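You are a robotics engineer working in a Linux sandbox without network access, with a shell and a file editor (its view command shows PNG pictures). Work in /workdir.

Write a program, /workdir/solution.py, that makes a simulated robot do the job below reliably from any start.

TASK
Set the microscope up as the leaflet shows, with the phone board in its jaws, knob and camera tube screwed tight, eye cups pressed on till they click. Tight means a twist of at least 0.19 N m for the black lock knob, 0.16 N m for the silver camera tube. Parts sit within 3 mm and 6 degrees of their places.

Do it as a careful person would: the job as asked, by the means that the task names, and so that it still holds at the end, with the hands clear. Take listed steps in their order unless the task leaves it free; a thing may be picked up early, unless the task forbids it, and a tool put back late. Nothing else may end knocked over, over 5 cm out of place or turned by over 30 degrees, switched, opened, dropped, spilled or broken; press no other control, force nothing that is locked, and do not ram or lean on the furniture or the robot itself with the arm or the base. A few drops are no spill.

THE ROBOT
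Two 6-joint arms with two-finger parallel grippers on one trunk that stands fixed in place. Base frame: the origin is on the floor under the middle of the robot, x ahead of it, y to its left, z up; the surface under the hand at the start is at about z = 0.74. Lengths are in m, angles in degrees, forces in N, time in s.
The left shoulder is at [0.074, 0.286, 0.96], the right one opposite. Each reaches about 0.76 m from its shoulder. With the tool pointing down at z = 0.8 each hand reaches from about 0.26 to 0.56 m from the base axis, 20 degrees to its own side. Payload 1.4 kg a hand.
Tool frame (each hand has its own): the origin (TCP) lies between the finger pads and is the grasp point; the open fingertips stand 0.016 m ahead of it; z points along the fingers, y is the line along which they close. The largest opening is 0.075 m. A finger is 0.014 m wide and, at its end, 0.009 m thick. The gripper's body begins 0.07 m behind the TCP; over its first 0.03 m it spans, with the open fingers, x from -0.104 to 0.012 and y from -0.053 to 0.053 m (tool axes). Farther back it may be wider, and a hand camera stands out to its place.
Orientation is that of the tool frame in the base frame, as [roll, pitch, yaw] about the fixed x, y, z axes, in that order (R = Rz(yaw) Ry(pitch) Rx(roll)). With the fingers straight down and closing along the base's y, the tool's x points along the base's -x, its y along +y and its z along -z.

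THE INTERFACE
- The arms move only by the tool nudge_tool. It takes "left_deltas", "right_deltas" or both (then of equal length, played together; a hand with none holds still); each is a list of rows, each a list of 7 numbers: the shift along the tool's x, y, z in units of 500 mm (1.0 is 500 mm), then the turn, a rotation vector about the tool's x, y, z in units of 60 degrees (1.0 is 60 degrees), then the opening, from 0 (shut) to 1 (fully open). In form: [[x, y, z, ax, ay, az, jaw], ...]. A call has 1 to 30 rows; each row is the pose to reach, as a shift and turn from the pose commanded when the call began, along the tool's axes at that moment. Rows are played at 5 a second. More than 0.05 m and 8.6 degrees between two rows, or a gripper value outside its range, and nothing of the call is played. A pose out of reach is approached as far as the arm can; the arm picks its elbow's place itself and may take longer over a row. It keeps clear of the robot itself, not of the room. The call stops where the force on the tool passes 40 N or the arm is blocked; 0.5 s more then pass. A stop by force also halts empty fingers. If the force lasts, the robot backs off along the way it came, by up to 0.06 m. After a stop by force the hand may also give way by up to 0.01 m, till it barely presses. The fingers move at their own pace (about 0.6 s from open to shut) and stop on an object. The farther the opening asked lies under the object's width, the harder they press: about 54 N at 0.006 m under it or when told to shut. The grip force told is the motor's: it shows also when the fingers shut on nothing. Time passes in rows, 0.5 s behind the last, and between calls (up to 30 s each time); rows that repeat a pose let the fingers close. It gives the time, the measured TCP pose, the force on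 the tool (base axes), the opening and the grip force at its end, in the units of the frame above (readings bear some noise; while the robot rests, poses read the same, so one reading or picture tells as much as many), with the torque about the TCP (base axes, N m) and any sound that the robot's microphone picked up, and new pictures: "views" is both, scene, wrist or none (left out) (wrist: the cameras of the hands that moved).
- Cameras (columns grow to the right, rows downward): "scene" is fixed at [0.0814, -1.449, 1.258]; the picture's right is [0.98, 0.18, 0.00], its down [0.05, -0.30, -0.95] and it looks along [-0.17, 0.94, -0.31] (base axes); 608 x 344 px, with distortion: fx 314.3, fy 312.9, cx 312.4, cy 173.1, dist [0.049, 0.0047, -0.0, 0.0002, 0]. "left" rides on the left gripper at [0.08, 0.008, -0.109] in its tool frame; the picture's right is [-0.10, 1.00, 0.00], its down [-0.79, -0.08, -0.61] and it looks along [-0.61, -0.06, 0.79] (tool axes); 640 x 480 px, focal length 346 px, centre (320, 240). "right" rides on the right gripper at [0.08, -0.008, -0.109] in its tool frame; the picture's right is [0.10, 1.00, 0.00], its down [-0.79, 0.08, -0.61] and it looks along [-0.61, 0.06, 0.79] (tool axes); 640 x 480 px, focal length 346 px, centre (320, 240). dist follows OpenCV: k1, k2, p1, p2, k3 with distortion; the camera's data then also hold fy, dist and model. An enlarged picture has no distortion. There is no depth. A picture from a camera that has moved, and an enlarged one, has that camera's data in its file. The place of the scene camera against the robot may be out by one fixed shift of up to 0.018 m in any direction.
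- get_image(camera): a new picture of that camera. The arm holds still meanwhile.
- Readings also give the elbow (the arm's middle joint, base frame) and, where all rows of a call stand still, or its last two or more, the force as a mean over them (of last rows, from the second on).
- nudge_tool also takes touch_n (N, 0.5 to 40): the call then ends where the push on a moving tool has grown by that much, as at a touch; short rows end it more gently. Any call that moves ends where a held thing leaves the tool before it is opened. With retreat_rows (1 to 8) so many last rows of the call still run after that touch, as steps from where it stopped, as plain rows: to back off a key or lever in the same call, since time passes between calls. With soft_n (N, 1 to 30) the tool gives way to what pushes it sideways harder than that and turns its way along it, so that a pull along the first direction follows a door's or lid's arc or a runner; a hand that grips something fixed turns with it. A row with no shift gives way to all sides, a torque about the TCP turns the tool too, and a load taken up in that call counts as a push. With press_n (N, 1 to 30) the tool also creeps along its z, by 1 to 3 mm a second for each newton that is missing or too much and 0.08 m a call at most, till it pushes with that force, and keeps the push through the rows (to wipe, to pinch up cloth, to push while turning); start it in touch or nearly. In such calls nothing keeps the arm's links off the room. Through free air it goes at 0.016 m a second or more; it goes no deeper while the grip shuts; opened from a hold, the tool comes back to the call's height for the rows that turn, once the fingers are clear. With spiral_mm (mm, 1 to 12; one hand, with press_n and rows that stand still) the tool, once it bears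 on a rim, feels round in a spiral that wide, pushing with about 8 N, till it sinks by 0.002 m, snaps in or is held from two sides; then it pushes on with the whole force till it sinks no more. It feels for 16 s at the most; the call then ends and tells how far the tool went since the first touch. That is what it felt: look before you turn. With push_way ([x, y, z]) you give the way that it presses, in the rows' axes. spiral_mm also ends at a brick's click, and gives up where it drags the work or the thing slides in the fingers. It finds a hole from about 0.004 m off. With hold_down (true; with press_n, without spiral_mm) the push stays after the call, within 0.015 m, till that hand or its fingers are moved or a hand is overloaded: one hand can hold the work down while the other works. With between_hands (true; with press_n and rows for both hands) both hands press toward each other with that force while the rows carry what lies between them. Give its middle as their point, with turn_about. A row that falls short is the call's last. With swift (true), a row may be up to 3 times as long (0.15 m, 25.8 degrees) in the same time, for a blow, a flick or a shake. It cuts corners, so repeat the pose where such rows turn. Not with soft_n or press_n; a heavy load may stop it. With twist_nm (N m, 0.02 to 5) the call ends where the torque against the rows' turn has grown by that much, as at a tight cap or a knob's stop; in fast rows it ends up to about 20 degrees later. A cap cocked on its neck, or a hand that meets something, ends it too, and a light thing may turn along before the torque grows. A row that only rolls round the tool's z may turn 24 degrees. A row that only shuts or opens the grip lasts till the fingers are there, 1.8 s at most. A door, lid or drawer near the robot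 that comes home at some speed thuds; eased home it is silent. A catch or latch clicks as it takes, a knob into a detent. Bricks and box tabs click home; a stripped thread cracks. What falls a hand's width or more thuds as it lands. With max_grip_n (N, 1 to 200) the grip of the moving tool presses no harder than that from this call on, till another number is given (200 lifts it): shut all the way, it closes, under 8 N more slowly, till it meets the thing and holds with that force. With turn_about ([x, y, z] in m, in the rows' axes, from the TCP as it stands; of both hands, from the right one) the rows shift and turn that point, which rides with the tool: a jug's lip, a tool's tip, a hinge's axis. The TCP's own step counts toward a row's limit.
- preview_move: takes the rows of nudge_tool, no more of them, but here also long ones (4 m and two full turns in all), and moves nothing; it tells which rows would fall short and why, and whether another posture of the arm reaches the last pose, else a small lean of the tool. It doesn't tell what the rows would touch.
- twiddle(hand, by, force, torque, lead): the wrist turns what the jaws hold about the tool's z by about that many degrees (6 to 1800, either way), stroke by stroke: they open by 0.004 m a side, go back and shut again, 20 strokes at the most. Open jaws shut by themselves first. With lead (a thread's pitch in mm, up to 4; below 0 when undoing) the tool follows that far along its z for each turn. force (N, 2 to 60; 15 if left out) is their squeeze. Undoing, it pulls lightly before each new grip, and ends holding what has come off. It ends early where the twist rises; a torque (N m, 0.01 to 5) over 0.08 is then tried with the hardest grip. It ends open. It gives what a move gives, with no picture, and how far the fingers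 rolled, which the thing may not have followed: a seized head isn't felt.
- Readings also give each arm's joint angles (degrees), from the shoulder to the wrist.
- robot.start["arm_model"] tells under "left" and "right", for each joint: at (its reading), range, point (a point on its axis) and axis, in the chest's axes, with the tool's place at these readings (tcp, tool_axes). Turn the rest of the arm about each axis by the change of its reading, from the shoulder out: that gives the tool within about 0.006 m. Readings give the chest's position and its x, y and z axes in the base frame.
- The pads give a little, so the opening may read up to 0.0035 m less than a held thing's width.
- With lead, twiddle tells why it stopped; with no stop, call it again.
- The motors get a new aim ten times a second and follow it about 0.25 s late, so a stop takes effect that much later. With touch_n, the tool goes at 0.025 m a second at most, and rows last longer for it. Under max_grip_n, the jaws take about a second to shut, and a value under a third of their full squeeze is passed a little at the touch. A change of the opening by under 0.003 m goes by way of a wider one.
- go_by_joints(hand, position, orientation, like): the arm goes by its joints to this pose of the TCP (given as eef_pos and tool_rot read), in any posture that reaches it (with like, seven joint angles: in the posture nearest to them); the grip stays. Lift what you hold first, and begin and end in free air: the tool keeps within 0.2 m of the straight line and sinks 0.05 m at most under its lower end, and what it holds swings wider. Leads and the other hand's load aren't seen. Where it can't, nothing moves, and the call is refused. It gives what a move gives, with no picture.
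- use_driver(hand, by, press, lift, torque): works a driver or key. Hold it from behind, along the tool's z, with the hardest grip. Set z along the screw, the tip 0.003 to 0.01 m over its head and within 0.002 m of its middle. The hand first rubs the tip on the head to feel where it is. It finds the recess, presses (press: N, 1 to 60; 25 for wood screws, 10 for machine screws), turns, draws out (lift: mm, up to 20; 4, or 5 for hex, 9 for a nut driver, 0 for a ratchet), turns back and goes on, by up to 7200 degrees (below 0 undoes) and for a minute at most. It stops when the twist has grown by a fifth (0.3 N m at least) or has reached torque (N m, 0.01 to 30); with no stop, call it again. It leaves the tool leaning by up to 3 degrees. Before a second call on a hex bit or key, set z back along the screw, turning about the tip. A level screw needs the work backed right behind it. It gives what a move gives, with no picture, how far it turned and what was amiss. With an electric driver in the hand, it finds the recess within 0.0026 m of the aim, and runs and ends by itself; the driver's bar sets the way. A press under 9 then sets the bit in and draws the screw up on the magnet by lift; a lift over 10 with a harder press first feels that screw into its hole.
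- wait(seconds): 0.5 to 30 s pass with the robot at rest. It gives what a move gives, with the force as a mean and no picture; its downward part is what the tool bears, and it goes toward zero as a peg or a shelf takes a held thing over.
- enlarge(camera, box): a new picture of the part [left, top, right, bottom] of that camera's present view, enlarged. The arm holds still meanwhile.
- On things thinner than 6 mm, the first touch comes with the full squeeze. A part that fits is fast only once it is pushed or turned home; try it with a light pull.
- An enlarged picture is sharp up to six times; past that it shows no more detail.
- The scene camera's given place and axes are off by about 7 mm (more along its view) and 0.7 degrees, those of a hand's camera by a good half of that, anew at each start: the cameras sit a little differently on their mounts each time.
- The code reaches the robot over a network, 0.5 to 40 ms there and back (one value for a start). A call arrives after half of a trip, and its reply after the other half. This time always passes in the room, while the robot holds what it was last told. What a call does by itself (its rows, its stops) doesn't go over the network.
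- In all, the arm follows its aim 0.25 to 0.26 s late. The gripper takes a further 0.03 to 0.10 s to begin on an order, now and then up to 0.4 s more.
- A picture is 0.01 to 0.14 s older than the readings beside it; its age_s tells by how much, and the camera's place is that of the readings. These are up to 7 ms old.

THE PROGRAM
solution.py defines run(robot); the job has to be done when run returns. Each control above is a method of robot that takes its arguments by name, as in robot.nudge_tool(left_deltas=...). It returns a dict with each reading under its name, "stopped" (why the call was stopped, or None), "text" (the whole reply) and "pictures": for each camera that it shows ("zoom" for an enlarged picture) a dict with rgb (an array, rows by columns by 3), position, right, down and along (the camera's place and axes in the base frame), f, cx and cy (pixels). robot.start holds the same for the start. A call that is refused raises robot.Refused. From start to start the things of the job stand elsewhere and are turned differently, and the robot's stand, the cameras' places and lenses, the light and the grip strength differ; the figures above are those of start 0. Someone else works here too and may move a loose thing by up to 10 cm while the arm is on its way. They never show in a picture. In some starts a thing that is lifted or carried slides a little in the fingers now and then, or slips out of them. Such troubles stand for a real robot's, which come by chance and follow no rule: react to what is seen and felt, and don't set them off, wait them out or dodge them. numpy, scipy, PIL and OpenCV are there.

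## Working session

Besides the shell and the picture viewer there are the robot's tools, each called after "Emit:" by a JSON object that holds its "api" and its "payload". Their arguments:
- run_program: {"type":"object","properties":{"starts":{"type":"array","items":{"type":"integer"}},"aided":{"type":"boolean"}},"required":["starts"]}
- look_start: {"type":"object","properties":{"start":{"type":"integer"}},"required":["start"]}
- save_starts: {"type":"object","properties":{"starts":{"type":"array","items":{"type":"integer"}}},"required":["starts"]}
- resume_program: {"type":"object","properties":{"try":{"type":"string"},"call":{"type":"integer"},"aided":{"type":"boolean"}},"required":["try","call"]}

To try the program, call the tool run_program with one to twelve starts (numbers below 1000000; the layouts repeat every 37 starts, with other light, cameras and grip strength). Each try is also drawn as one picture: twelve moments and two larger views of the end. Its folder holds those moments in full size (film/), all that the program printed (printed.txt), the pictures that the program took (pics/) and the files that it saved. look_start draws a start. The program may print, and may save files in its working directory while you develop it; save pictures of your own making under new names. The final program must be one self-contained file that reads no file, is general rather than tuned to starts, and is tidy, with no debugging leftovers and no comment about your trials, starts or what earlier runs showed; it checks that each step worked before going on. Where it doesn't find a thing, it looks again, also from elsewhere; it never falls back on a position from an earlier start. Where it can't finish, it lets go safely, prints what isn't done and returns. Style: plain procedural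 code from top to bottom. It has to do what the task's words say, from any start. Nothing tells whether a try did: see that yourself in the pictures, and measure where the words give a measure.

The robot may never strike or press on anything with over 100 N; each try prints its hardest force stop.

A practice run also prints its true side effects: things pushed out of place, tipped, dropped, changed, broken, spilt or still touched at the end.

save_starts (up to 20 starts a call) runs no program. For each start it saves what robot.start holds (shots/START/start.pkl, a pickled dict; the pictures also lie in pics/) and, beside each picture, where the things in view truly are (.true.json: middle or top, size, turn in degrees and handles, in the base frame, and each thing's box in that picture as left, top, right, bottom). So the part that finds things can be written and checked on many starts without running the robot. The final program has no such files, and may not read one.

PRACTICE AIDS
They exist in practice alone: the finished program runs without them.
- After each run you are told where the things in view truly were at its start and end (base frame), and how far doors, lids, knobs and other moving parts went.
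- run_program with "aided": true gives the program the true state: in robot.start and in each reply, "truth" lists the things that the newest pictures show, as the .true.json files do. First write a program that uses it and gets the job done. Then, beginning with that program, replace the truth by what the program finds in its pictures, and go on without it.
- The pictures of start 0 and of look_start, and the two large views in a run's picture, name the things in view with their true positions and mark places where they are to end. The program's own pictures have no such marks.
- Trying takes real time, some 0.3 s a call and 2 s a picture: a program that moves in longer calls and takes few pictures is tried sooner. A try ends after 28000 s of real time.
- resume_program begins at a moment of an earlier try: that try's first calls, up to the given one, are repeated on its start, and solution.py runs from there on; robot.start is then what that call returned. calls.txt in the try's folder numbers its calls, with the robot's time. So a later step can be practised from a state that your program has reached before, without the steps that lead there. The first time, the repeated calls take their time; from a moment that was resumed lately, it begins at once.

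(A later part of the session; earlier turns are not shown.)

Emit:
{"api": "run_program", "payload": {"starts": [112,118,55,85,90,91,93,89,66,67]}}

```text
start 112: the program ran to its end; ended at 984 s after 319 calls; force stops 0; side effects: none; picture: runs/052_start112/film.png
truly, at the start (base frame, m): microscope base middle [0.484, -0.18, 0.773], turned -89.0 degrees; white stage plate middle [0.353, -0.365, 0.745], turned -102.0 degrees; brown board jaw middle [0.411, -0.035, 0.753], turned 11.0 degrees; spot lamp middle [0.703, 0.11, 0.749], turned -47.0 degrees; brown board jaw middle [0.496, 0.28, 0.753], turned -38.0 degrees; spot lamp middle [0.581, 0.09, 0.759], turned -88.0 degrees; green phone board middle [0.338, -0.482, 0.754], turned -85.0 degrees; square column middle [0.376, 0.349, 0.817], turned -122.0 degrees; black spacer sleeve middle [0.478, -0.503, 0.764], turned -52.0 degrees; blue focus arm middle [0.625, -0.518, 0.765], turned -66.0 degrees; binocular body middle [0.494, -0.364, 0.802], turned -72.0 degrees; eyepiece middle [0.391, 0.244, 0.766], turned 176.0 degrees; eyepiece middle [0.639, -0.114, 0.766], turned 116.0 degrees; red eyepiece camera middle [0.599, 0.18, 0.768], turned -11.0 degrees; black lock knob middle [0.619, -0.396, 0.749], turned -90.0 degrees; rubber eye cup middle [0.67, 0.373, 0.747], turned 56.0 degrees
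truly, at the end (base frame, m): microscope base middle [0.484, -0.18, 0.773], turned -89.0 degrees; white stage plate middle [0.45, -0.18, 0.765], turned 91.0 degrees; brown board jaw middle [0.45, -0.142, 0.775], turned 91.0 degrees; spot lamp middle [0.723, 0.153, 0.762], turned 86.0 degrees; brown board jaw middle [0.452, -0.219, 0.775], turned -89.0 degrees; spot lamp middle [0.502, -0.108, 0.801], turned -89.0 degrees; green phone board middle [0.451, -0.181, 0.781], turned -88.0 degrees; square column middle [0.376, 0.349, 0.817], turned -122.0 degrees; black spacer sleeve middle [0.478, -0.503, 0.764], turned -52.0 degrees; blue focus arm middle [0.625, -0.518, 0.765], turned -66.0 degrees; binocular body middle [0.494, -0.364, 0.802], turned -72.0 degrees; eyepiece middle [0.391, 0.245, 0.766], turned 174.0 degrees; eyepiece middle [0.639, -0.114, 0.766], turned 116.0 degrees; red eyepiece camera middle [0.599, 0.18, 0.768], turned -11.0 degrees; black lock knob middle [0.619, -0.396, 0.749], turned -90.0 degrees; silver camera tube middle [0.709, 0.25, 0.757], turned -21.0 degrees
Trying again: no way was found to bring the lamp to its place.
Trying again: no way was found to bring the lamp to its place.
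Trying again: no way was found to bring the lamp to its place.
Giving up: no way was found to bring the lamp to its place.
Not fitted: lamp, column, sleeve, arm, knob, body, tube, camera, eyepiece, cup, eyepiece, cup.

start 118: the program ran to its end; ended at 2216 s after 795 calls; force stops 0; side effects: none; picture: runs/052_start118/film.png
truly, at the start (base frame, m): microscope base middle [0.453, -0.15, 0.773], turned -90.0 degrees; white stage plate middle [0.397, -0.328, 0.745], turned -70.0 degrees; brown board jaw middle [0.364, 0.261, 0.753], turned 15.0 degrees; spot lamp middle [0.433, 0.277, 0.749], turned 110.0 degrees; brown board jaw middle [0.538, 0.34, 0.753], turned -162.0 degrees; spot lamp middle [0.369, -0.022, 0.749], turned -10.0 degrees; green phone board middle [0.412, -0.485, 0.754], turned -68.0 degrees; square column middle [0.623, 0.055, 0.817], turned 134.0 degrees; black spacer sleeve middle [0.652, -0.173, 0.764], turned 152.0 degrees; blue focus arm middle [0.554, -0.512, 0.765], turned 49.0 degrees; binocular body middle [0.529, -0.35, 0.802], turned -166.0 degrees; eyepiece middle [0.335, 0.099, 0.766], turned 137.0 degrees; eyepiece middle [0.472, 0.339, 0.766], turned 30.0 degrees; red eyepiece camera middle [0.63, 0.215, 0.768], turned 45.0 degrees; black lock knob middle [0.423, -0.582, 0.749], turned 108.0 degrees; rubber eye cup middle [0.388, 0.395, 0.747], turned -91.0 degrees
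truly, at the end (base frame, m): microscope base middle [0.453, -0.15, 0.773], turned -90.0 degrees; white stage plate middle [0.42, -0.15, 0.765], turned 90.0 degrees; brown board jaw middle [0.419, -0.189, 0.774], turned -90.0 degrees; spot lamp middle [0.473, -0.222, 0.801], turned -90.0 degrees; brown board jaw middle [0.419, -0.111, 0.774], turned 90.0 degrees; spot lamp middle [0.474, -0.078, 0.801], turned -90.0 degrees; square column middle [0.492, -0.154, 0.815], turned 90.0 degrees; black spacer sleeve middle [0.496, -0.566, 0.764], turned 149.0 degrees; blue focus arm middle [0.554, -0.512, 0.765], turned 49.0 degrees; binocular body middle [0.529, -0.35, 0.802], turned -166.0 degrees; eyepiece middle [0.335, 0.099, 0.766], turned 137.0 degrees; eyepiece middle [0.472, 0.339, 0.766], turned 30.0 degrees; red eyepiece camera middle [0.676, 0.19, 0.768], turned 44.0 degrees; black lock knob middle [0.423, -0.582, 0.749], turned 108.0 degrees; rubber eye cup middle [0.388, 0.395, 0.747], turned -91.0 degrees; rubber eye cup middle [0.435, 0.168, 0.768], turned -111.0 degrees
Trying again: the fingers did not get round the jaw.
Trying again: the fingers did not get round the jaw.
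Trying again: the fingers did not get round the lamp.
Trying again: the lamp is not where it was.
Trying again: the column was not found.
Trying again: the fingers did not close on the column as they should.
Trying again: the column was not found.
Giving up: the column was not found.
Not fitted: column, sleeve, arm, knob, body, tube, camera, eyepiece, cup, eyepiece, cup.

start 55: the program ran to its end; ended at 1867 s after 712 calls; force stops 0; side effects: none; picture: runs/052_start55/film.png
truly, at the start (base frame, m): microscope base middle [0.378, -0.101, 0.773], turned -93.0 degrees; white stage plate middle [0.375, -0.298, 0.745], turned -120.0 degrees; brown board jaw middle [0.3, 0.402, 0.753], turned -120.0 degrees; spot lamp middle [0.445, 0.421, 0.749], turned -21.0 degrees; brown board jaw middle [0.408, 0.371, 0.753], turned -131.0 degrees; spot lamp middle [0.596, -0.016, 0.749], turned 178.0 degrees; green phone board middle [0.299, -0.428, 0.754], turned -89.0 degrees; square column middle [0.339, 0.316, 0.817], turned -63.0 degrees; black spacer sleeve middle [0.601, -0.108, 0.764], turned -52.0 degrees; blue focus arm middle [0.489, -0.495, 0.765], turned -102.0 degrees; binocular body middle [0.575, -0.355, 0.802], turned -85.0 degrees; eyepiece middle [0.608, 0.204, 0.766], turned 39.0 degrees; eyepiece middle [0.567, -0.176, 0.766], turned 18.0 degrees; red eyepiece camera middle [0.602, 0.126, 0.768], turned -84.0 degrees; black lock knob middle [0.506, -0.25, 0.749], turned -85.0 degrees; rubber eye cup middle [0.552, 0.335, 0.747], turned 54.0 degrees
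truly, at the end (base frame, m): microscope base middle [0.378, -0.101, 0.773], turned -93.0 degrees; white stage plate middle [0.344, -0.099, 0.765], turned -93.0 degrees; brown board jaw middle [0.346, -0.059, 0.774], turned 87.0 degrees; spot lamp middle [0.394, -0.174, 0.801], turned -93.0 degrees; spot lamp middle [0.401, -0.03, 0.801], turned -93.0 degrees; green phone board middle [0.344, -0.098, 0.781], turned -93.0 degrees; blue focus arm middle [0.389, -0.101, 0.878], turned -93.0 degrees; binocular body middle [0.342, -0.098, 0.89], turned -94.0 degrees; eyepiece middle [0.302, -0.065, 0.949], turned -90.0 degrees; eyepiece middle [0.298, -0.125, 0.948], turned 110.0 degrees; red eyepiece camera middle [0.362, -0.1, 0.959], turned -109.0 degrees; rubber eye cup middle [0.285, -0.124, 0.973], turned -70.0 degrees; rubber eye cup middle [0.29, -0.064, 0.973], turned -70.0 degrees; silver camera tube middle [0.363, -0.1, 0.936], turned -92.0 degrees; return label middle [0.471, 0.585, 0.815], turned -90.0 degrees; red mailer right inner wall middle [0.4, 0.723, 0.741], turned to 0.0 degrees (shut 90.0, open 0.0)
truly, parts that move: red mailer right inner wall turns from 90 (shut) to 0 (open) degrees: 0 at the start, 0 to 0 on the way, 0 at the end
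Trying again: the jaw is not where it was.
Trying again: the fingers did not get round the arm.
The microscope is set up.

start 85: the program ran to its end; ended at 1601 s after 612 calls; force stops 0; side effects: none; picture: runs/052_start85/film.png
truly, at the start (base frame, m): microscope base middle [0.293, -0.092, 0.773], turned -90.0 degrees; white stage plate middle [0.304, -0.341, 0.745], turned 94.0 degrees; brown board jaw middle [0.303, 0.319, 0.753], turned -2.0 degrees; spot lamp middle [0.386, 0.331, 0.749], turned 110.0 degrees; brown board jaw middle [0.304, 0.398, 0.753], turned 122.0 degrees; spot lamp middle [0.478, 0.356, 0.749], turned -153.0 degrees; green phone board middle [0.295, -0.454, 0.754], turned -103.0 degrees; square column middle [0.541, 0.381, 0.817], turned -170.0 degrees; black spacer sleeve middle [0.447, -0.394, 0.764], turned 105.0 degrees; blue focus arm middle [0.61, -0.473, 0.765], turned 86.0 degrees; binocular body middle [0.43, -0.284, 0.802], turned -168.0 degrees; eyepiece middle [0.521, -0.06, 0.766], turned 152.0 degrees; eyepiece middle [0.567, 0.149, 0.766], turned 90.0 degrees; red eyepiece camera middle [0.448, -0.112, 0.768], turned -57.0 degrees; black lock knob middle [0.221, -0.24, 0.749], turned 34.0 degrees; rubber eye cup middle [0.526, 0.215, 0.747], turned -126.0 degrees
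truly, at the end (base frame, m): microscope base middle [0.293, -0.092, 0.773], turned -90.0 degrees; white stage plate middle [0.259, -0.092, 0.765], turned -90.0 degrees; brown board jaw middle [0.26, -0.131, 0.774], turned -90.0 degrees; spot lamp middle [0.312, -0.164, 0.801], turned -90.0 degrees; brown board jaw middle [0.259, -0.053, 0.774], turned 90.0 degrees; spot lamp middle [0.312, -0.02, 0.801], turned -90.0 degrees; green phone board middle [0.259, -0.091, 0.781], turned -90.0 degrees; black spacer sleeve middle [0.364, -0.092, 0.83], turned 90.0 degrees; blue focus arm middle [0.303, -0.092, 0.878], turned -90.0 degrees; binocular body middle [0.257, -0.091, 0.89], turned -91.0 degrees; eyepiece middle [0.214, -0.12, 0.948], turned -30.0 degrees; black lock knob middle [0.363, -0.092, 0.914], turned -146.0 degrees; rubber eye cup middle [0.201, -0.12, 0.973], turned 61.0 degrees; silver camera tube middle [0.277, -0.092, 0.936], turned -149.0 degrees; board stand middle [0.295, -0.454, 0.746], turned -103.0 degrees; label feeder middle [0.416, 0.585, 0.777], turned -90.0 degrees
The microscope is set up.

start 90: the program ran to its end; ended at 2165 s after 813 calls; force stops 0; side effects: none; picture: runs/052_start90/film.png
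truly, at the start (base frame, m): microscope base middle [0.398, -0.129, 0.773], turned 82.0 degrees; white stage plate middle [0.247, -0.326, 0.745], turned -45.0 degrees; brown board jaw middle [0.377, 0.43, 0.753], turned 166.0 degrees; spot lamp middle [0.422, 0.409, 0.749], turned 93.0 degrees; brown board jaw middle [0.311, 0.199, 0.765], turned 21.0 degrees; green phone board middle [0.228, -0.531, 0.754], turned -73.0 degrees; square column middle [0.474, 0.098, 0.817], turned 63.0 degrees; black spacer sleeve middle [0.487, -0.375, 0.764], turned 83.0 degrees; blue focus arm middle [0.609, -0.48, 0.765], turned 83.0 degrees; binocular body middle [0.384, -0.397, 0.802], turned 4.0 degrees; eyepiece middle [0.529, 0.084, 0.766], turned 66.0 degrees; eyepiece middle [0.385, -0.306, 0.766], turned -162.0 degrees; red eyepiece camera middle [0.205, -0.192, 0.768], turned -40.0 degrees; black lock knob middle [0.448, -0.289, 0.749], turned 73.0 degrees; rubber eye cup middle [0.49, 0.153, 0.747], turned 78.0 degrees; rubber eye cup middle [0.349, 0.324, 0.747], turned -2.0 degrees
truly, at the end (base frame, m): microscope base middle [0.446, -0.16, 0.773], turned 83.0 degrees; white stage plate middle [0.479, -0.164, 0.765], turned -97.0 degrees; brown board jaw middle [0.484, -0.125, 0.774], turned 82.0 degrees; spot lamp middle [0.436, -0.086, 0.801], turned 83.0 degrees; brown board jaw middle [0.474, -0.203, 0.774], turned -97.0 degrees; spot lamp middle [0.418, -0.229, 0.801], turned 83.0 degrees; green phone board middle [0.479, -0.164, 0.781], turned 82.0 degrees; black spacer sleeve middle [0.375, -0.151, 0.83], turned 83.0 degrees; blue focus arm middle [0.436, -0.159, 0.878], turned 83.0 degrees; binocular body middle [0.481, -0.165, 0.89], turned 81.0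 degrees; eyepiece middle [0.519, -0.201, 0.949], turned -27.0 degrees; eyepiece middle [0.528, -0.142, 0.949], turned 164.0 degrees; red eyepiece camera middle [0.461, -0.162, 0.959], turned -110.0 degrees; rubber eye cup middle [0.54, -0.144, 0.973], turned 128.0 degrees; rubber eye cup middle [0.531, -0.203, 0.973], turned -83.0 degrees; silver camera tube middle [0.461, -0.162, 0.936], turned -153.0 degrees
Trying again: the arm found no free way.
Trying again: the base is not where it was.
Trying again: the tube did not go in.
The microscope is set up.

start 91: the program ran to its end; ended at 1650 s after 633 calls; force stops 0; side effects: none; picture: runs/052_start91/film.png
truly, at the start (base frame, m): microscope base middle [0.411, -0.058, 0.773], turned -89.0 degrees; white stage plate middle [0.392, -0.241, 0.745], turned 84.0 degrees; brown board jaw middle [0.321, 0.08, 0.753], turned -64.0 degrees; spot lamp middle [0.565, 0.061, 0.749], turned 23.0 degrees; brown board jaw middle [0.351, 0.442, 0.753], turned 111.0 degrees; spot lamp middle [0.634, -0.014, 0.749], turned -76.0 degrees; green phone board middle [0.341, -0.366, 0.754], turned -119.0 degrees; square column middle [0.618, 0.162, 0.817], turned -123.0 degrees; black spacer sleeve middle [0.636, -0.227, 0.764], turned 10.0 degrees; blue focus arm middle [0.491, -0.438, 0.765], turned -74.0 degrees; binocular body middle [0.509, -0.244, 0.802], turned -159.0 degrees; eyepiece middle [0.694, 0.284, 0.766], turned -20.0 degrees; eyepiece middle [0.584, 0.265, 0.766], turned -112.0 degrees; red eyepiece camera middle [0.569, -0.098, 0.768], turned -108.0 degrees; black lock knob middle [0.43, -0.345, 0.749], turned -90.0 degrees; rubber eye cup middle [0.459, 0.502, 0.747], turned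 33.0 degrees
truly, at the end (base frame, m): microscope base middle [0.411, -0.058, 0.773], turned -89.0 degrees; white stage plate middle [0.377, -0.058, 0.765], turned -89.0 degrees; brown board jaw middle [0.378, -0.097, 0.774], turned -89.0 degrees; spot lamp middle [0.431, -0.129, 0.801], turned -89.0 degrees; brown board jaw middle [0.376, -0.019, 0.774], turned 91.0 degrees; spot lamp middle [0.429, 0.014, 0.801], turned -89.0 degrees; black spacer sleeve middle [0.482, -0.057, 0.83], turned 90.0 degrees; blue focus arm middle [0.421, -0.057, 0.878], turned -89.0 degrees; binocular body middle [0.374, -0.058, 0.89], turned -90.0 degrees; eyepiece middle [0.332, -0.088, 0.948], turned -149.0 degrees; eyepiece middle [0.331, -0.028, 0.949], turned 119.0 degrees; red eyepiece camera middle [0.394, -0.058, 0.959], turned -96.0 degrees; black lock knob middle [0.481, -0.057, 0.914], turned -44.0 degrees; rubber eye cup middle [0.319, -0.088, 0.973], turned -88.0 degrees; rubber eye cup middle [0.319, -0.028, 0.973], turned 134.0 degrees; silver camera tube middle [0.394, -0.058, 0.936], turned 178.0 degrees
The microscope is set up.

start 93: the program ran to its end; ended at 1737 s after 669 calls; force stops 0; side effects: none; picture: runs/052_start93/film.png
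truly, at the start (base frame, m): microscope base middle [0.373, -0.164, 0.773], turned -179.0 degrees; white stage plate middle [0.26, -0.342, 0.745], turned -89.0 degrees; brown board jaw middle [0.498, 0.184, 0.758], turned 103.0 degrees; spot lamp middle [0.449, 0.335, 0.749], turned -111.0 degrees; brown board jaw middle [0.566, 0.067, 0.753], turned -42.0 degrees; spot lamp middle [0.563, -0.048, 0.749], turned 21.0 degrees; green phone board middle [0.286, -0.474, 0.754], turned -75.0 degrees; square column middle [0.597, 0.159, 0.817], turned -134.0 degrees; black spacer sleeve middle [0.551, -0.306, 0.764], turned 125.0 degrees; blue focus arm middle [0.42, -0.51, 0.765], turned -149.0 degrees; binocular body middle [0.447, -0.353, 0.802], turned -82.0 degrees; eyepiece middle [0.238, 0.103, 0.766], turned -42.0 degrees; eyepiece middle [0.51, -0.147, 0.766], turned 87.0 degrees; red eyepiece camera middle [0.289, 0.399, 0.768], turned -150.0 degrees; black lock knob middle [0.626, -0.524, 0.749], turned -95.0 degrees; rubber eye cup middle [0.539, 0.195, 0.747], turned -164.0 degrees
truly, at the end (base frame, m): microscope base middle [0.373, -0.164, 0.773], turned -179.0 degrees; white stage plate middle [0.372, -0.13, 0.765], turned 1.0 degrees; brown board jaw middle [0.333, -0.131, 0.774], turned -179.0 degrees; spot lamp middle [0.301, -0.184, 0.801], turned -179.0 degrees; spot lamp middle [0.445, -0.183, 0.801], turned -179.0 degrees; green phone board middle [0.373, -0.13, 0.781], turned -179.0 degrees; black spacer sleeve middle [0.374, -0.235, 0.83], turned -180.0 degrees; blue focus arm middle [0.374, -0.175, 0.878], turned -179.0 degrees; binocular body middle [0.374, -0.128, 0.89], turned 179.0 degrees; eyepiece middle [0.405, -0.085, 0.949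], turned 30.0 degrees; eyepiece middle [0.344, -0.085, 0.949], turned 44.0 degrees; red eyepiece camera middle [0.373, -0.148, 0.959], turned 57.0 degrees; black lock knob middle [0.374, -0.234, 0.914], turned -21.0 degrees; rubber eye cup middle [0.405, -0.073, 0.973], turned 2.0 degrees; rubber eye cup middle [0.344, -0.072, 0.973], turned -25.0 degrees; silver camera tube middle [0.374, -0.148, 0.936], turned 126.0 degrees
The microscope is set up.

start 89: the program ran to its end; ended at 1632 s after 615 calls; force stops 0; side effects: none; picture: runs/052_start89/film.png
truly, at the start (base frame, m): microscope base middle [0.285, -0.097, 0.773], turned -92.0 degrees; white stage plate middle [0.27, -0.292, 0.745], turned -49.0 degrees; brown board jaw middle [0.221, 0.414, 0.753], turned -3.0 degrees; spot lamp middle [0.485, 0.193, 0.749], turned 44.0 degrees; brown board jaw middle [0.445, -0.074, 0.753], turned -144.0 degrees; spot lamp middle [0.503, 0.081, 0.749], turned -1.0 degrees; green phone board middle [0.291, -0.409, 0.754], turned -83.0 degrees; square column middle [0.18, 0.132, 0.817], turned -14.0 degrees; black spacer sleeve middle [0.532, -0.127, 0.764], turned -121.0 degrees; blue focus arm middle [0.423, -0.492, 0.765], turned -88.0 degrees; binocular body middle [0.411, -0.319, 0.802], turned -112.0 degrees; eyepiece middle [0.365, 0.323, 0.766], turned 0.0 degrees; eyepiece middle [0.46, -0.003, 0.766], turned -123.0 degrees; red eyepiece camera middle [0.246, 0.047, 0.768], turned -102.0 degrees; black lock knob middle [0.461, -0.185, 0.749], turned 111.0 degrees; rubber eye cup middle [0.356, 0.404, 0.747], turned -167.0 degrees
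truly, at the end (base frame, m): microscope base middle [0.285, -0.097, 0.773], turned -92.0 degrees; white stage plate middle [0.252, -0.096, 0.765], turned -92.0 degrees; brown board jaw middle [0.251, -0.135, 0.774], turned -92.0 degrees; brown board jaw middle [0.254, -0.057, 0.774], turned 88.0 degrees; spot lamp middle [0.307, -0.026, 0.801], turned -92.0 degrees; green phone board middle [0.252, -0.096, 0.781], turned -93.0 degrees; blue focus arm middle [0.296, -0.098, 0.878], turned -92.0 degrees; binocular body middle [0.249, -0.095, 0.89], turned -93.0 degrees; eyepiece middle [0.209, -0.063, 0.949], turned -68.0 degrees; eyepiece middle [0.205, -0.122, 0.948], turned -167.0 degrees; red eyepiece camera middle [0.269, -0.097, 0.959], turned -74.0 degrees; black lock knob middle [0.356, -0.1, 0.914], turned 152.0 degrees; rubber eye cup middle [0.193, -0.122, 0.973], turned -135.0 degrees; rubber eye cup middle [0.196, -0.062, 0.973], turned 13.0 degrees; silver camera tube middle [0.27, -0.096, 0.936], turned -77.0 degrees; return label middle [0.37, 0.585, 0.815], turned -90.0 degrees
Trying again: the plate left the fingers.
The microscope is set up.

start 66: the program ran to its end; ended at 2099 s after 742 calls; force stops 0; side effects: none; picture: runs/052_start66/film.png
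truly, at the start (base frame, m): microscope base middle [0.319, -0.097, 0.773], turned -89.0 degrees; white stage plate middle [0.248, -0.323, 0.745], turned -75.0 degrees; brown board jaw middle [0.273, 0.307, 0.75], turned 34.0 degrees; spot lamp middle [0.549, 0.289, 0.749], turned 63.0 degrees; brown board jaw middle [0.359, 0.034, 0.75], turned -140.0 degrees; spot lamp middle [0.465, 0.322, 0.749], turned -148.0 degrees; green phone board middle [0.227, -0.457, 0.754], turned -96.0 degrees; square column middle [0.492, 0.131, 0.817], turned 20.0 degrees; black spacer sleeve middle [0.377, -0.325, 0.764], turned -144.0 degrees; blue focus arm middle [0.38, -0.48, 0.765], turned 101.0 degrees; binocular body middle [0.493, -0.112, 0.802], turned -8.0 degrees; eyepiece middle [0.377, 0.387, 0.766], turned 128.0 degrees; eyepiece middle [0.548, 0.203, 0.766], turned 58.0 degrees; red eyepiece camera middle [0.187, 0.089, 0.768], turned 104.0 degrees; black lock knob middle [0.401, -0.244, 0.749], turned 111.0 degrees; rubber eye cup middle [0.406, 0.325, 0.747], turned -105.0 degrees
truly, at the end (base frame, m): microscope base middle [0.319, -0.097, 0.773], turned -89.0 degrees; white stage plate middle [0.285, -0.098, 0.765], turned 91.0 degrees; brown board jaw middle [0.284, -0.058, 0.774], turned 91.0 degrees; green phone board middle [0.284, -0.097, 0.781], turned -88.0 degrees; blue focus arm middle [0.329, -0.097, 0.878], turned -89.0 degrees; binocular body middle [0.283, -0.097, 0.89], turned -90.0 degrees; eyepiece middle [0.241, -0.128, 0.948], turned 5.0 degrees; eyepiece middle [0.24, -0.068, 0.949], turned -66.0 degrees; red eyepiece camera middle [0.303, -0.098, 0.959], turned -49.0 degrees; rubber eye cup middle [0.228, -0.068, 0.973], turned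 166.0 degrees; rubber eye cup middle [0.228, -0.128, 0.973], turned -39.0 degrees; return label middle [0.37, 0.585, 0.815], turned -90.0 degrees; board stand middle [0.227, -0.457, 0.746], turned -97.0 degrees; label feeder middle [0.416, 0.585, 0.777], turned -90.0 degrees; red mailer right inner wall middle [0.3, 0.723, 0.741], turned to 0.0 degrees (shut 90.0, open 0.0); red mailer right wall top middle [0.3, 0.758, 0.741], turned to 0.0 degrees (shut 90.0, open 0.0)
truly, parts that move: red mailer right inner wall turns from 90 (shut) to 0 (open) degrees: 0 at the start, 0 to 0 on the way, 0 at the end; red mailer right wall top turns from 90 (shut) to 0 (open) degrees: 0 at the start, 0 to 0 on the way, 0 at the end
The microscope is set up.

start 67: the program ran to its end; ended at 2107 s after 751 calls; force stops 0; side effects: none; picture: runs/052_start67/film.png
truly, at the start (base frame, m): microscope base middle [0.285, -0.163, 0.773], turned -88.0 degrees; brown board jaw middle [0.513, 0.087, 0.75], turned -134.0 degrees; spot lamp middle [0.449, 0.114, 0.749], turned 62.0 degrees; brown board jaw middle [0.453, -0.09, 0.753], turned -7.0 degrees; spot lamp middle [0.536, -0.211, 0.749], turned 2.0 degrees; square column middle [0.524, -0.019, 0.817], turned 82.0 degrees; black spacer sleeve middle [0.505, -0.354, 0.764], turned 112.0 degrees; blue focus arm middle [0.438, -0.549, 0.765], turned -96.0 degrees; binocular body middle [0.342, -0.339, 0.802], turned -175.0 degrees; eyepiece middle [0.533, 0.242, 0.766], turned -45.0 degrees; eyepiece middle [0.246, 0.314, 0.766], turned 13.0 degrees; red eyepiece camera middle [0.536, -0.095, 0.768], turned 178.0 degrees; black lock knob middle [0.476, -0.422, 0.749], turned -88.0 degrees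; rubber eye cup middle [0.508, 0.347, 0.747], turned -107.0 degrees; rubber eye cup middle [0.501, 0.127, 0.747], turned -22.0 degrees; silver camera tube middle [0.332, 0.318, 0.757], turned 7.0 degrees
truly, at the end (base frame, m): microscope base middle [0.285, -0.163, 0.773], turned -88.0 degrees; white stage plate middle [0.251, -0.164, 0.765], turned 92.0 degrees; spot lamp middle [0.307, -0.235, 0.801], turned -88.0 degrees; brown board jaw middle [0.251, -0.125, 0.774], turned 92.0 degrees; spot lamp middle [0.302, -0.091, 0.801], turned -88.0 degrees; black spacer sleeve middle [0.357, -0.161, 0.83], turned 92.0 degrees; blue focus arm middle [0.296, -0.163, 0.878], turned -88.0 degrees; binocular body middle [0.25, -0.164, 0.89], turned -89.0 degrees; red eyepiece camera middle [0.27, -0.163, 0.959], turned 179.0 degrees; black lock knob middle [0.355, -0.161, 0.914], turned -52.0 degrees; rubber eye cup middle [0.196, -0.195, 0.973], turned -19.0 degrees; silver camera tube middle [0.27, -0.163, 0.936], turned 69.0 degrees; return label middle [0.371, 0.535, 0.815], turned -90.0 degrees; red mailer right inner wall middle [0.3, 0.673, 0.741], turned to 0.0 degrees (shut 90.0, open 0.0); label feeder middle [0.416, 0.535, 0.777], turned -90.0 degrees; red mailer right wall top middle [0.3, 0.708, 0.741], turned to 0.0 degrees (shut 90.0, open 0.0)
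truly, parts that move: red mailer right inner wall turns from 90 (shut) to 0 (open) degrees: 0 at the start, 0 to 0 on the way, 0 at the end; red mailer right wall top turns from 90 (shut) to 0 (open) degrees: 0 at the start, 0 to 0 on the way, 0 at the end
Trying again: the lamp is not where it was.
The microscope is set up.
```

```bash
cd /workdir; for s in 112 118; do echo $s; ls runs/052_start$s/pics | grep png | sed 's/.png//;s/_left/l/;s/_right/r/' | tr '\n' ' '; echo; done; tail -5 runs/052_start112/calls.txt; cat runs/052_start118/pics/$(ls runs/052_start118/pics | grep json | tail -1) | head -c 600
```

```text
112
000l 000r 000_scene 006l 009l 011l 014l 016l 019l 022l 025l 030r 033r 036r 038r 041r 044r 046r 049r 053r 056r 058r 066l 070l 072l 081r 083r 086r 092l 095l 097l 100l 102l 104l 107l 109l 111l 116r 120r 124r 132r 139r 142r 146r 149r 157r 163l 167l 170l 174l 180r 184r 186r 197r 201r 205r 207r 216r 222l 226l 228l 233l 236l 242l 246l 255l 262r 267r 269r 276r 282l 289l 291l 294l 296l 298l 301l 303l 308l 310l 313l 315l 320l 322l 324l 327l 332l 334l 337l 339l 344l 346l 348l 351l 356l 358l 361l 
118
000l 000r 000_scene 006l 009l 011l 014l 017l 020l 022l 025l 030r 033r 036r 038r 041r 044r 046r 049r 053r 056r 058r 065l 069l 071l 075l 077l 080l 082l 085l 087l 090l 092l 094l 100r 102r 105r 107r 112r 116r 124r 130l 134l 137l 147l 150l 160l 170l 174l 178l 182l 188r 192r 195r 200r 203r 207r 209r 220r 222r 227r 229r 236r 242l 252l 256l 258l 262l 266l 270l 272l 284l 286l 291l 293l 305l 307l 311l 313l 318l 320l 324l 326l 335l 338l 340l 342l 346l 348l 354l 358l 364l 366l 371l 386l 391r 396r 398r 410r 412r 417r 419r 423r 426r 430r 432r 436r 438r 442r 445r 455r 468r 470r 472r 475r 477r 479r 481r 483r 485r 487r 489r 491r 493r 498l 500l 502l 504l 506l 508l 510l 512l 516r 518r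 520r 522r 524r 526r 528r 531r 533r 535r 537r 539r 541r 543r 545r 547r 549r 554l 556l 558l 560l 562l 564l 566l 568l 572r 574r 576r 578r 580r 582r 584r 587r 591l 593l 595l 597l 599l 601l 603l 605l 609r 611r 613r 615r 617r 620r 622r 624r 626r 628r 630r 632r 634r 636r 640l 642l 644l 646l 648l 651l 653l 655l 659r 661r 663r 665r 667r 669r 671r 673r 675r 682r 684r 686r 688r 690r 692r 696l 698l 700l 702l 704l 706l 708l 710l 714r 716r 718r 721r 723r 725r 727r 729r 731r 733r 735r 739l 741l 743l 745l 747l 749l 751l 753l 758r 760r 762r 764r 766r 768r 770r 772r 774r 776r 778r 782l 784l 786l 788l 790l 792l 794l 797l 801r 803r 805r 807r 809r 811r 813r 815r 819l 821l 823l 825l 827l 829l 831l 833l 837r 839r 842r 844r 846r 848r 850r 852r 
315 979.7 s nudge_tool
316 980.8 s nudge_tool
317 981.8 s go_by_joints
318 982.6 s nudge_tool
319 983.7 s nudge_tool
{"position": [0.3066, -0.1454, 1.0737], "right": [0.8422, 0.5278, -0.11], "down": [0.3633, -0.4049, 0.8391], "along": [0.3983, -0.7467, -0.5328], "f": 346.0, "cx": 320.0, "cy": 240.0, "age_s": 0.038}
```

View /workdir/runs/052_start112/film.png

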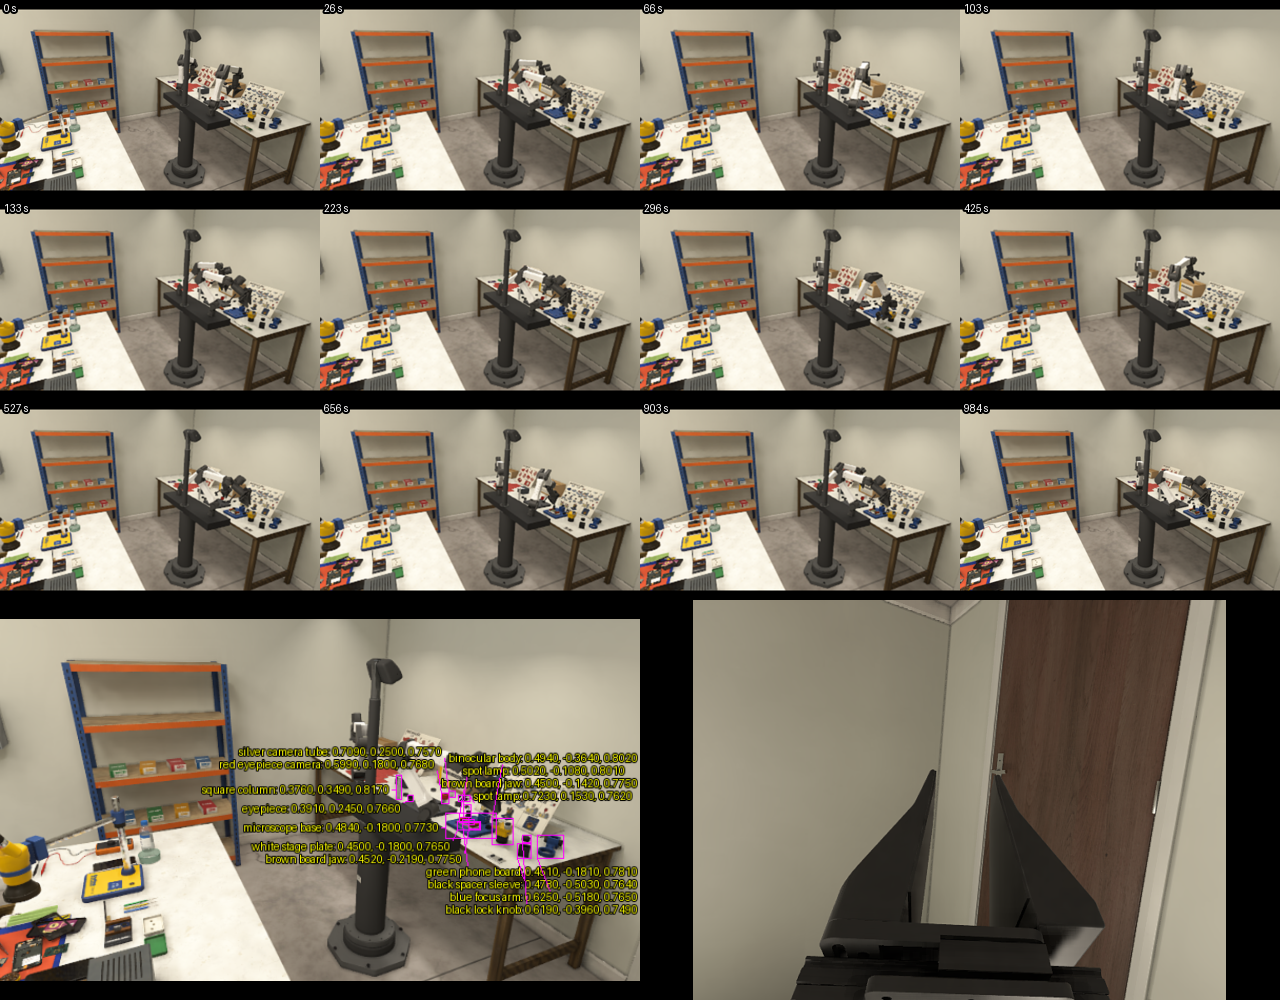

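View /workdir/runs/052_start118/film.png

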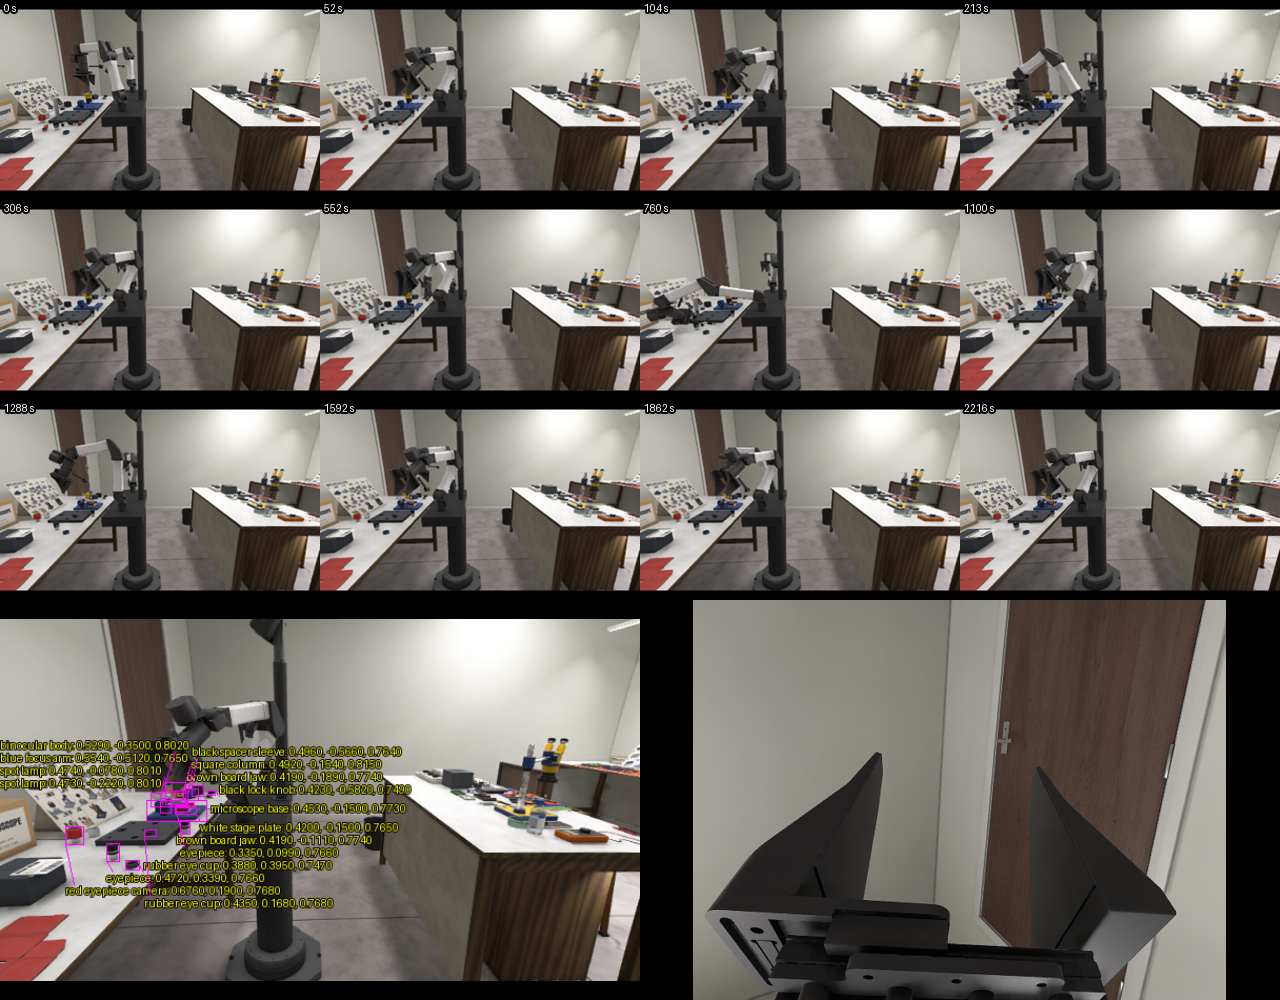

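```bash
cd /workdir; python - <<'E'
import cv2,numpy as np,glob
def sheet(run,ns,out):
    ims=[]
    for n in ns:
        f=glob.glob(f'runs/{run}/pics/{n:03d}_*.png')[0]; im=cv2.resize(cv2.imread(f),(400,300))[::-1,::-1].copy()
        cv2.putText(im,str(n),(4,16),0,.6,(0,0,255),2); ims.append(im)
    cv2.imwrite(out,np.vstack([np.hstack(ims[i:i+4]) for i in range(0,len(ims),4)]))
sheet('052_start112',[282,289,291,294,296,301,303,308,310,313,320,327,332,344,356,361],'tmp/a.png')
sheet('052_start118',[423,426,430,432,436,438,442,445,455,468,470,472,475,477,479,481],'tmp/b.png')
E
sed -n '/^def best_shove/,/^$/p' src/70_plan.py; sed -n '/^def best_shove/,$p' src/70_plan.py | head -70
```

```text
def best_shove(world, thing):
    """A hand, a tool pose and a shift with which the shut fingers push a thing to a better place; or None.

def best_shove(world, thing):
    """A hand, a tool pose and a shift with which the shut fingers push a thing to a better place; or None.

    A low thing can also be dragged from on top, which the last value tells."""
    shape, at, (ways, gains) = thing["shape"], place_of(world, thing), shove_ways(world, thing)
    best, low = (NEVER, None), bool(np.ptp(apply(at, shape["points"])[:, 2]) < 0.023)
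    for hand, atop in itertools.product(HANDS, {False, low}) if len(ways) else ():
        if not len(tools := poses_near(world, thing, hand, atop)):
            continue
        bites = [own_room(shape, inverse(at) @ pose(None, 0.011 * (-UP if atop else unit(way))) @ tools, 0, [0]) for way in ways]
        way, tool = np.nonzero(np.array(bites) < -0.002)
        levers = apply(tools[tool], [0, 0, 0.012]) - apply(at, shape["centre"])
        off_centre = np.abs(np.cross(levers, unit(ways[way]))[:, 2]) + atop * (0.005 + 0.2 * norm(levers))
        prices = 100 * (off_centre - gains[way]) + posture_price(world, hand, tools, 0, 3)[tool] / 2
        for some in np.array_split(np.argsort(prices)[:6000], 10) if len(prices) >= 10 else ():
            for part, up, least in ((1, 0, 0.001), (0.66, 0, 0.001), (0.33, 0, 0.001), (1, 0.04, 0.005)):
                if len(some := some[prices[some] < best[0]]):
                    q = reading_for(world, hand, pose(None, part * ways[way[some]] + up * UP) @ tools[tool[some]])
                    some = some[(slack_of(q) > 3) & (room_at(world, hand, q, 0.0, thing, far=0.01) > least)]
            if len(some):
                best = prices[some[0]], (hand, tools[tool[some[0]]], ways[way[some[0]]], atop)
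    return best[1]


def bearing(hand, place):
    way = place - shoulder_of(hand)[:3, 3]
    return np.degrees(np.arctan2(way[1], way[0]))


def viewpoints(world, hand, target, distance, azimuth=None, tilt=20.0, roll=0.0):
    """Postures that show a point above the fingers in the hand's picture, the nearest to the wish first."""
    mount = mount_of(world, hand)
    azimuth = bearing(hand, target) if azimuth is None else azimuth
    far, around, lean, spin = (v.ravel() for v in np.meshgrid([1, 0.88, 0.76, 1.15], np.arange(-60, 61, 20.0),
                                                              np.arange(-10, 66, 5.0), [-40, -20, 0, 20, 40]))
    cameras = pose(None, target) @ turn("z", azimuth + around) @ \
        turn("y", 180 - lean) @ turn("z", 90 + roll + spin) @ shift(z=-distance * far) @ turn("x", -20)
    q = reading_for(world, hand, cameras @ inverse(mount))
    price = 8 * np.abs(1 - far) + np.abs(around) / 40 + np.abs(lean - tilt) / 20 + np.abs(spin) / 40
    q = q[np.argsort(price)]
    return q[slack_of(q) > 3][:120]
```

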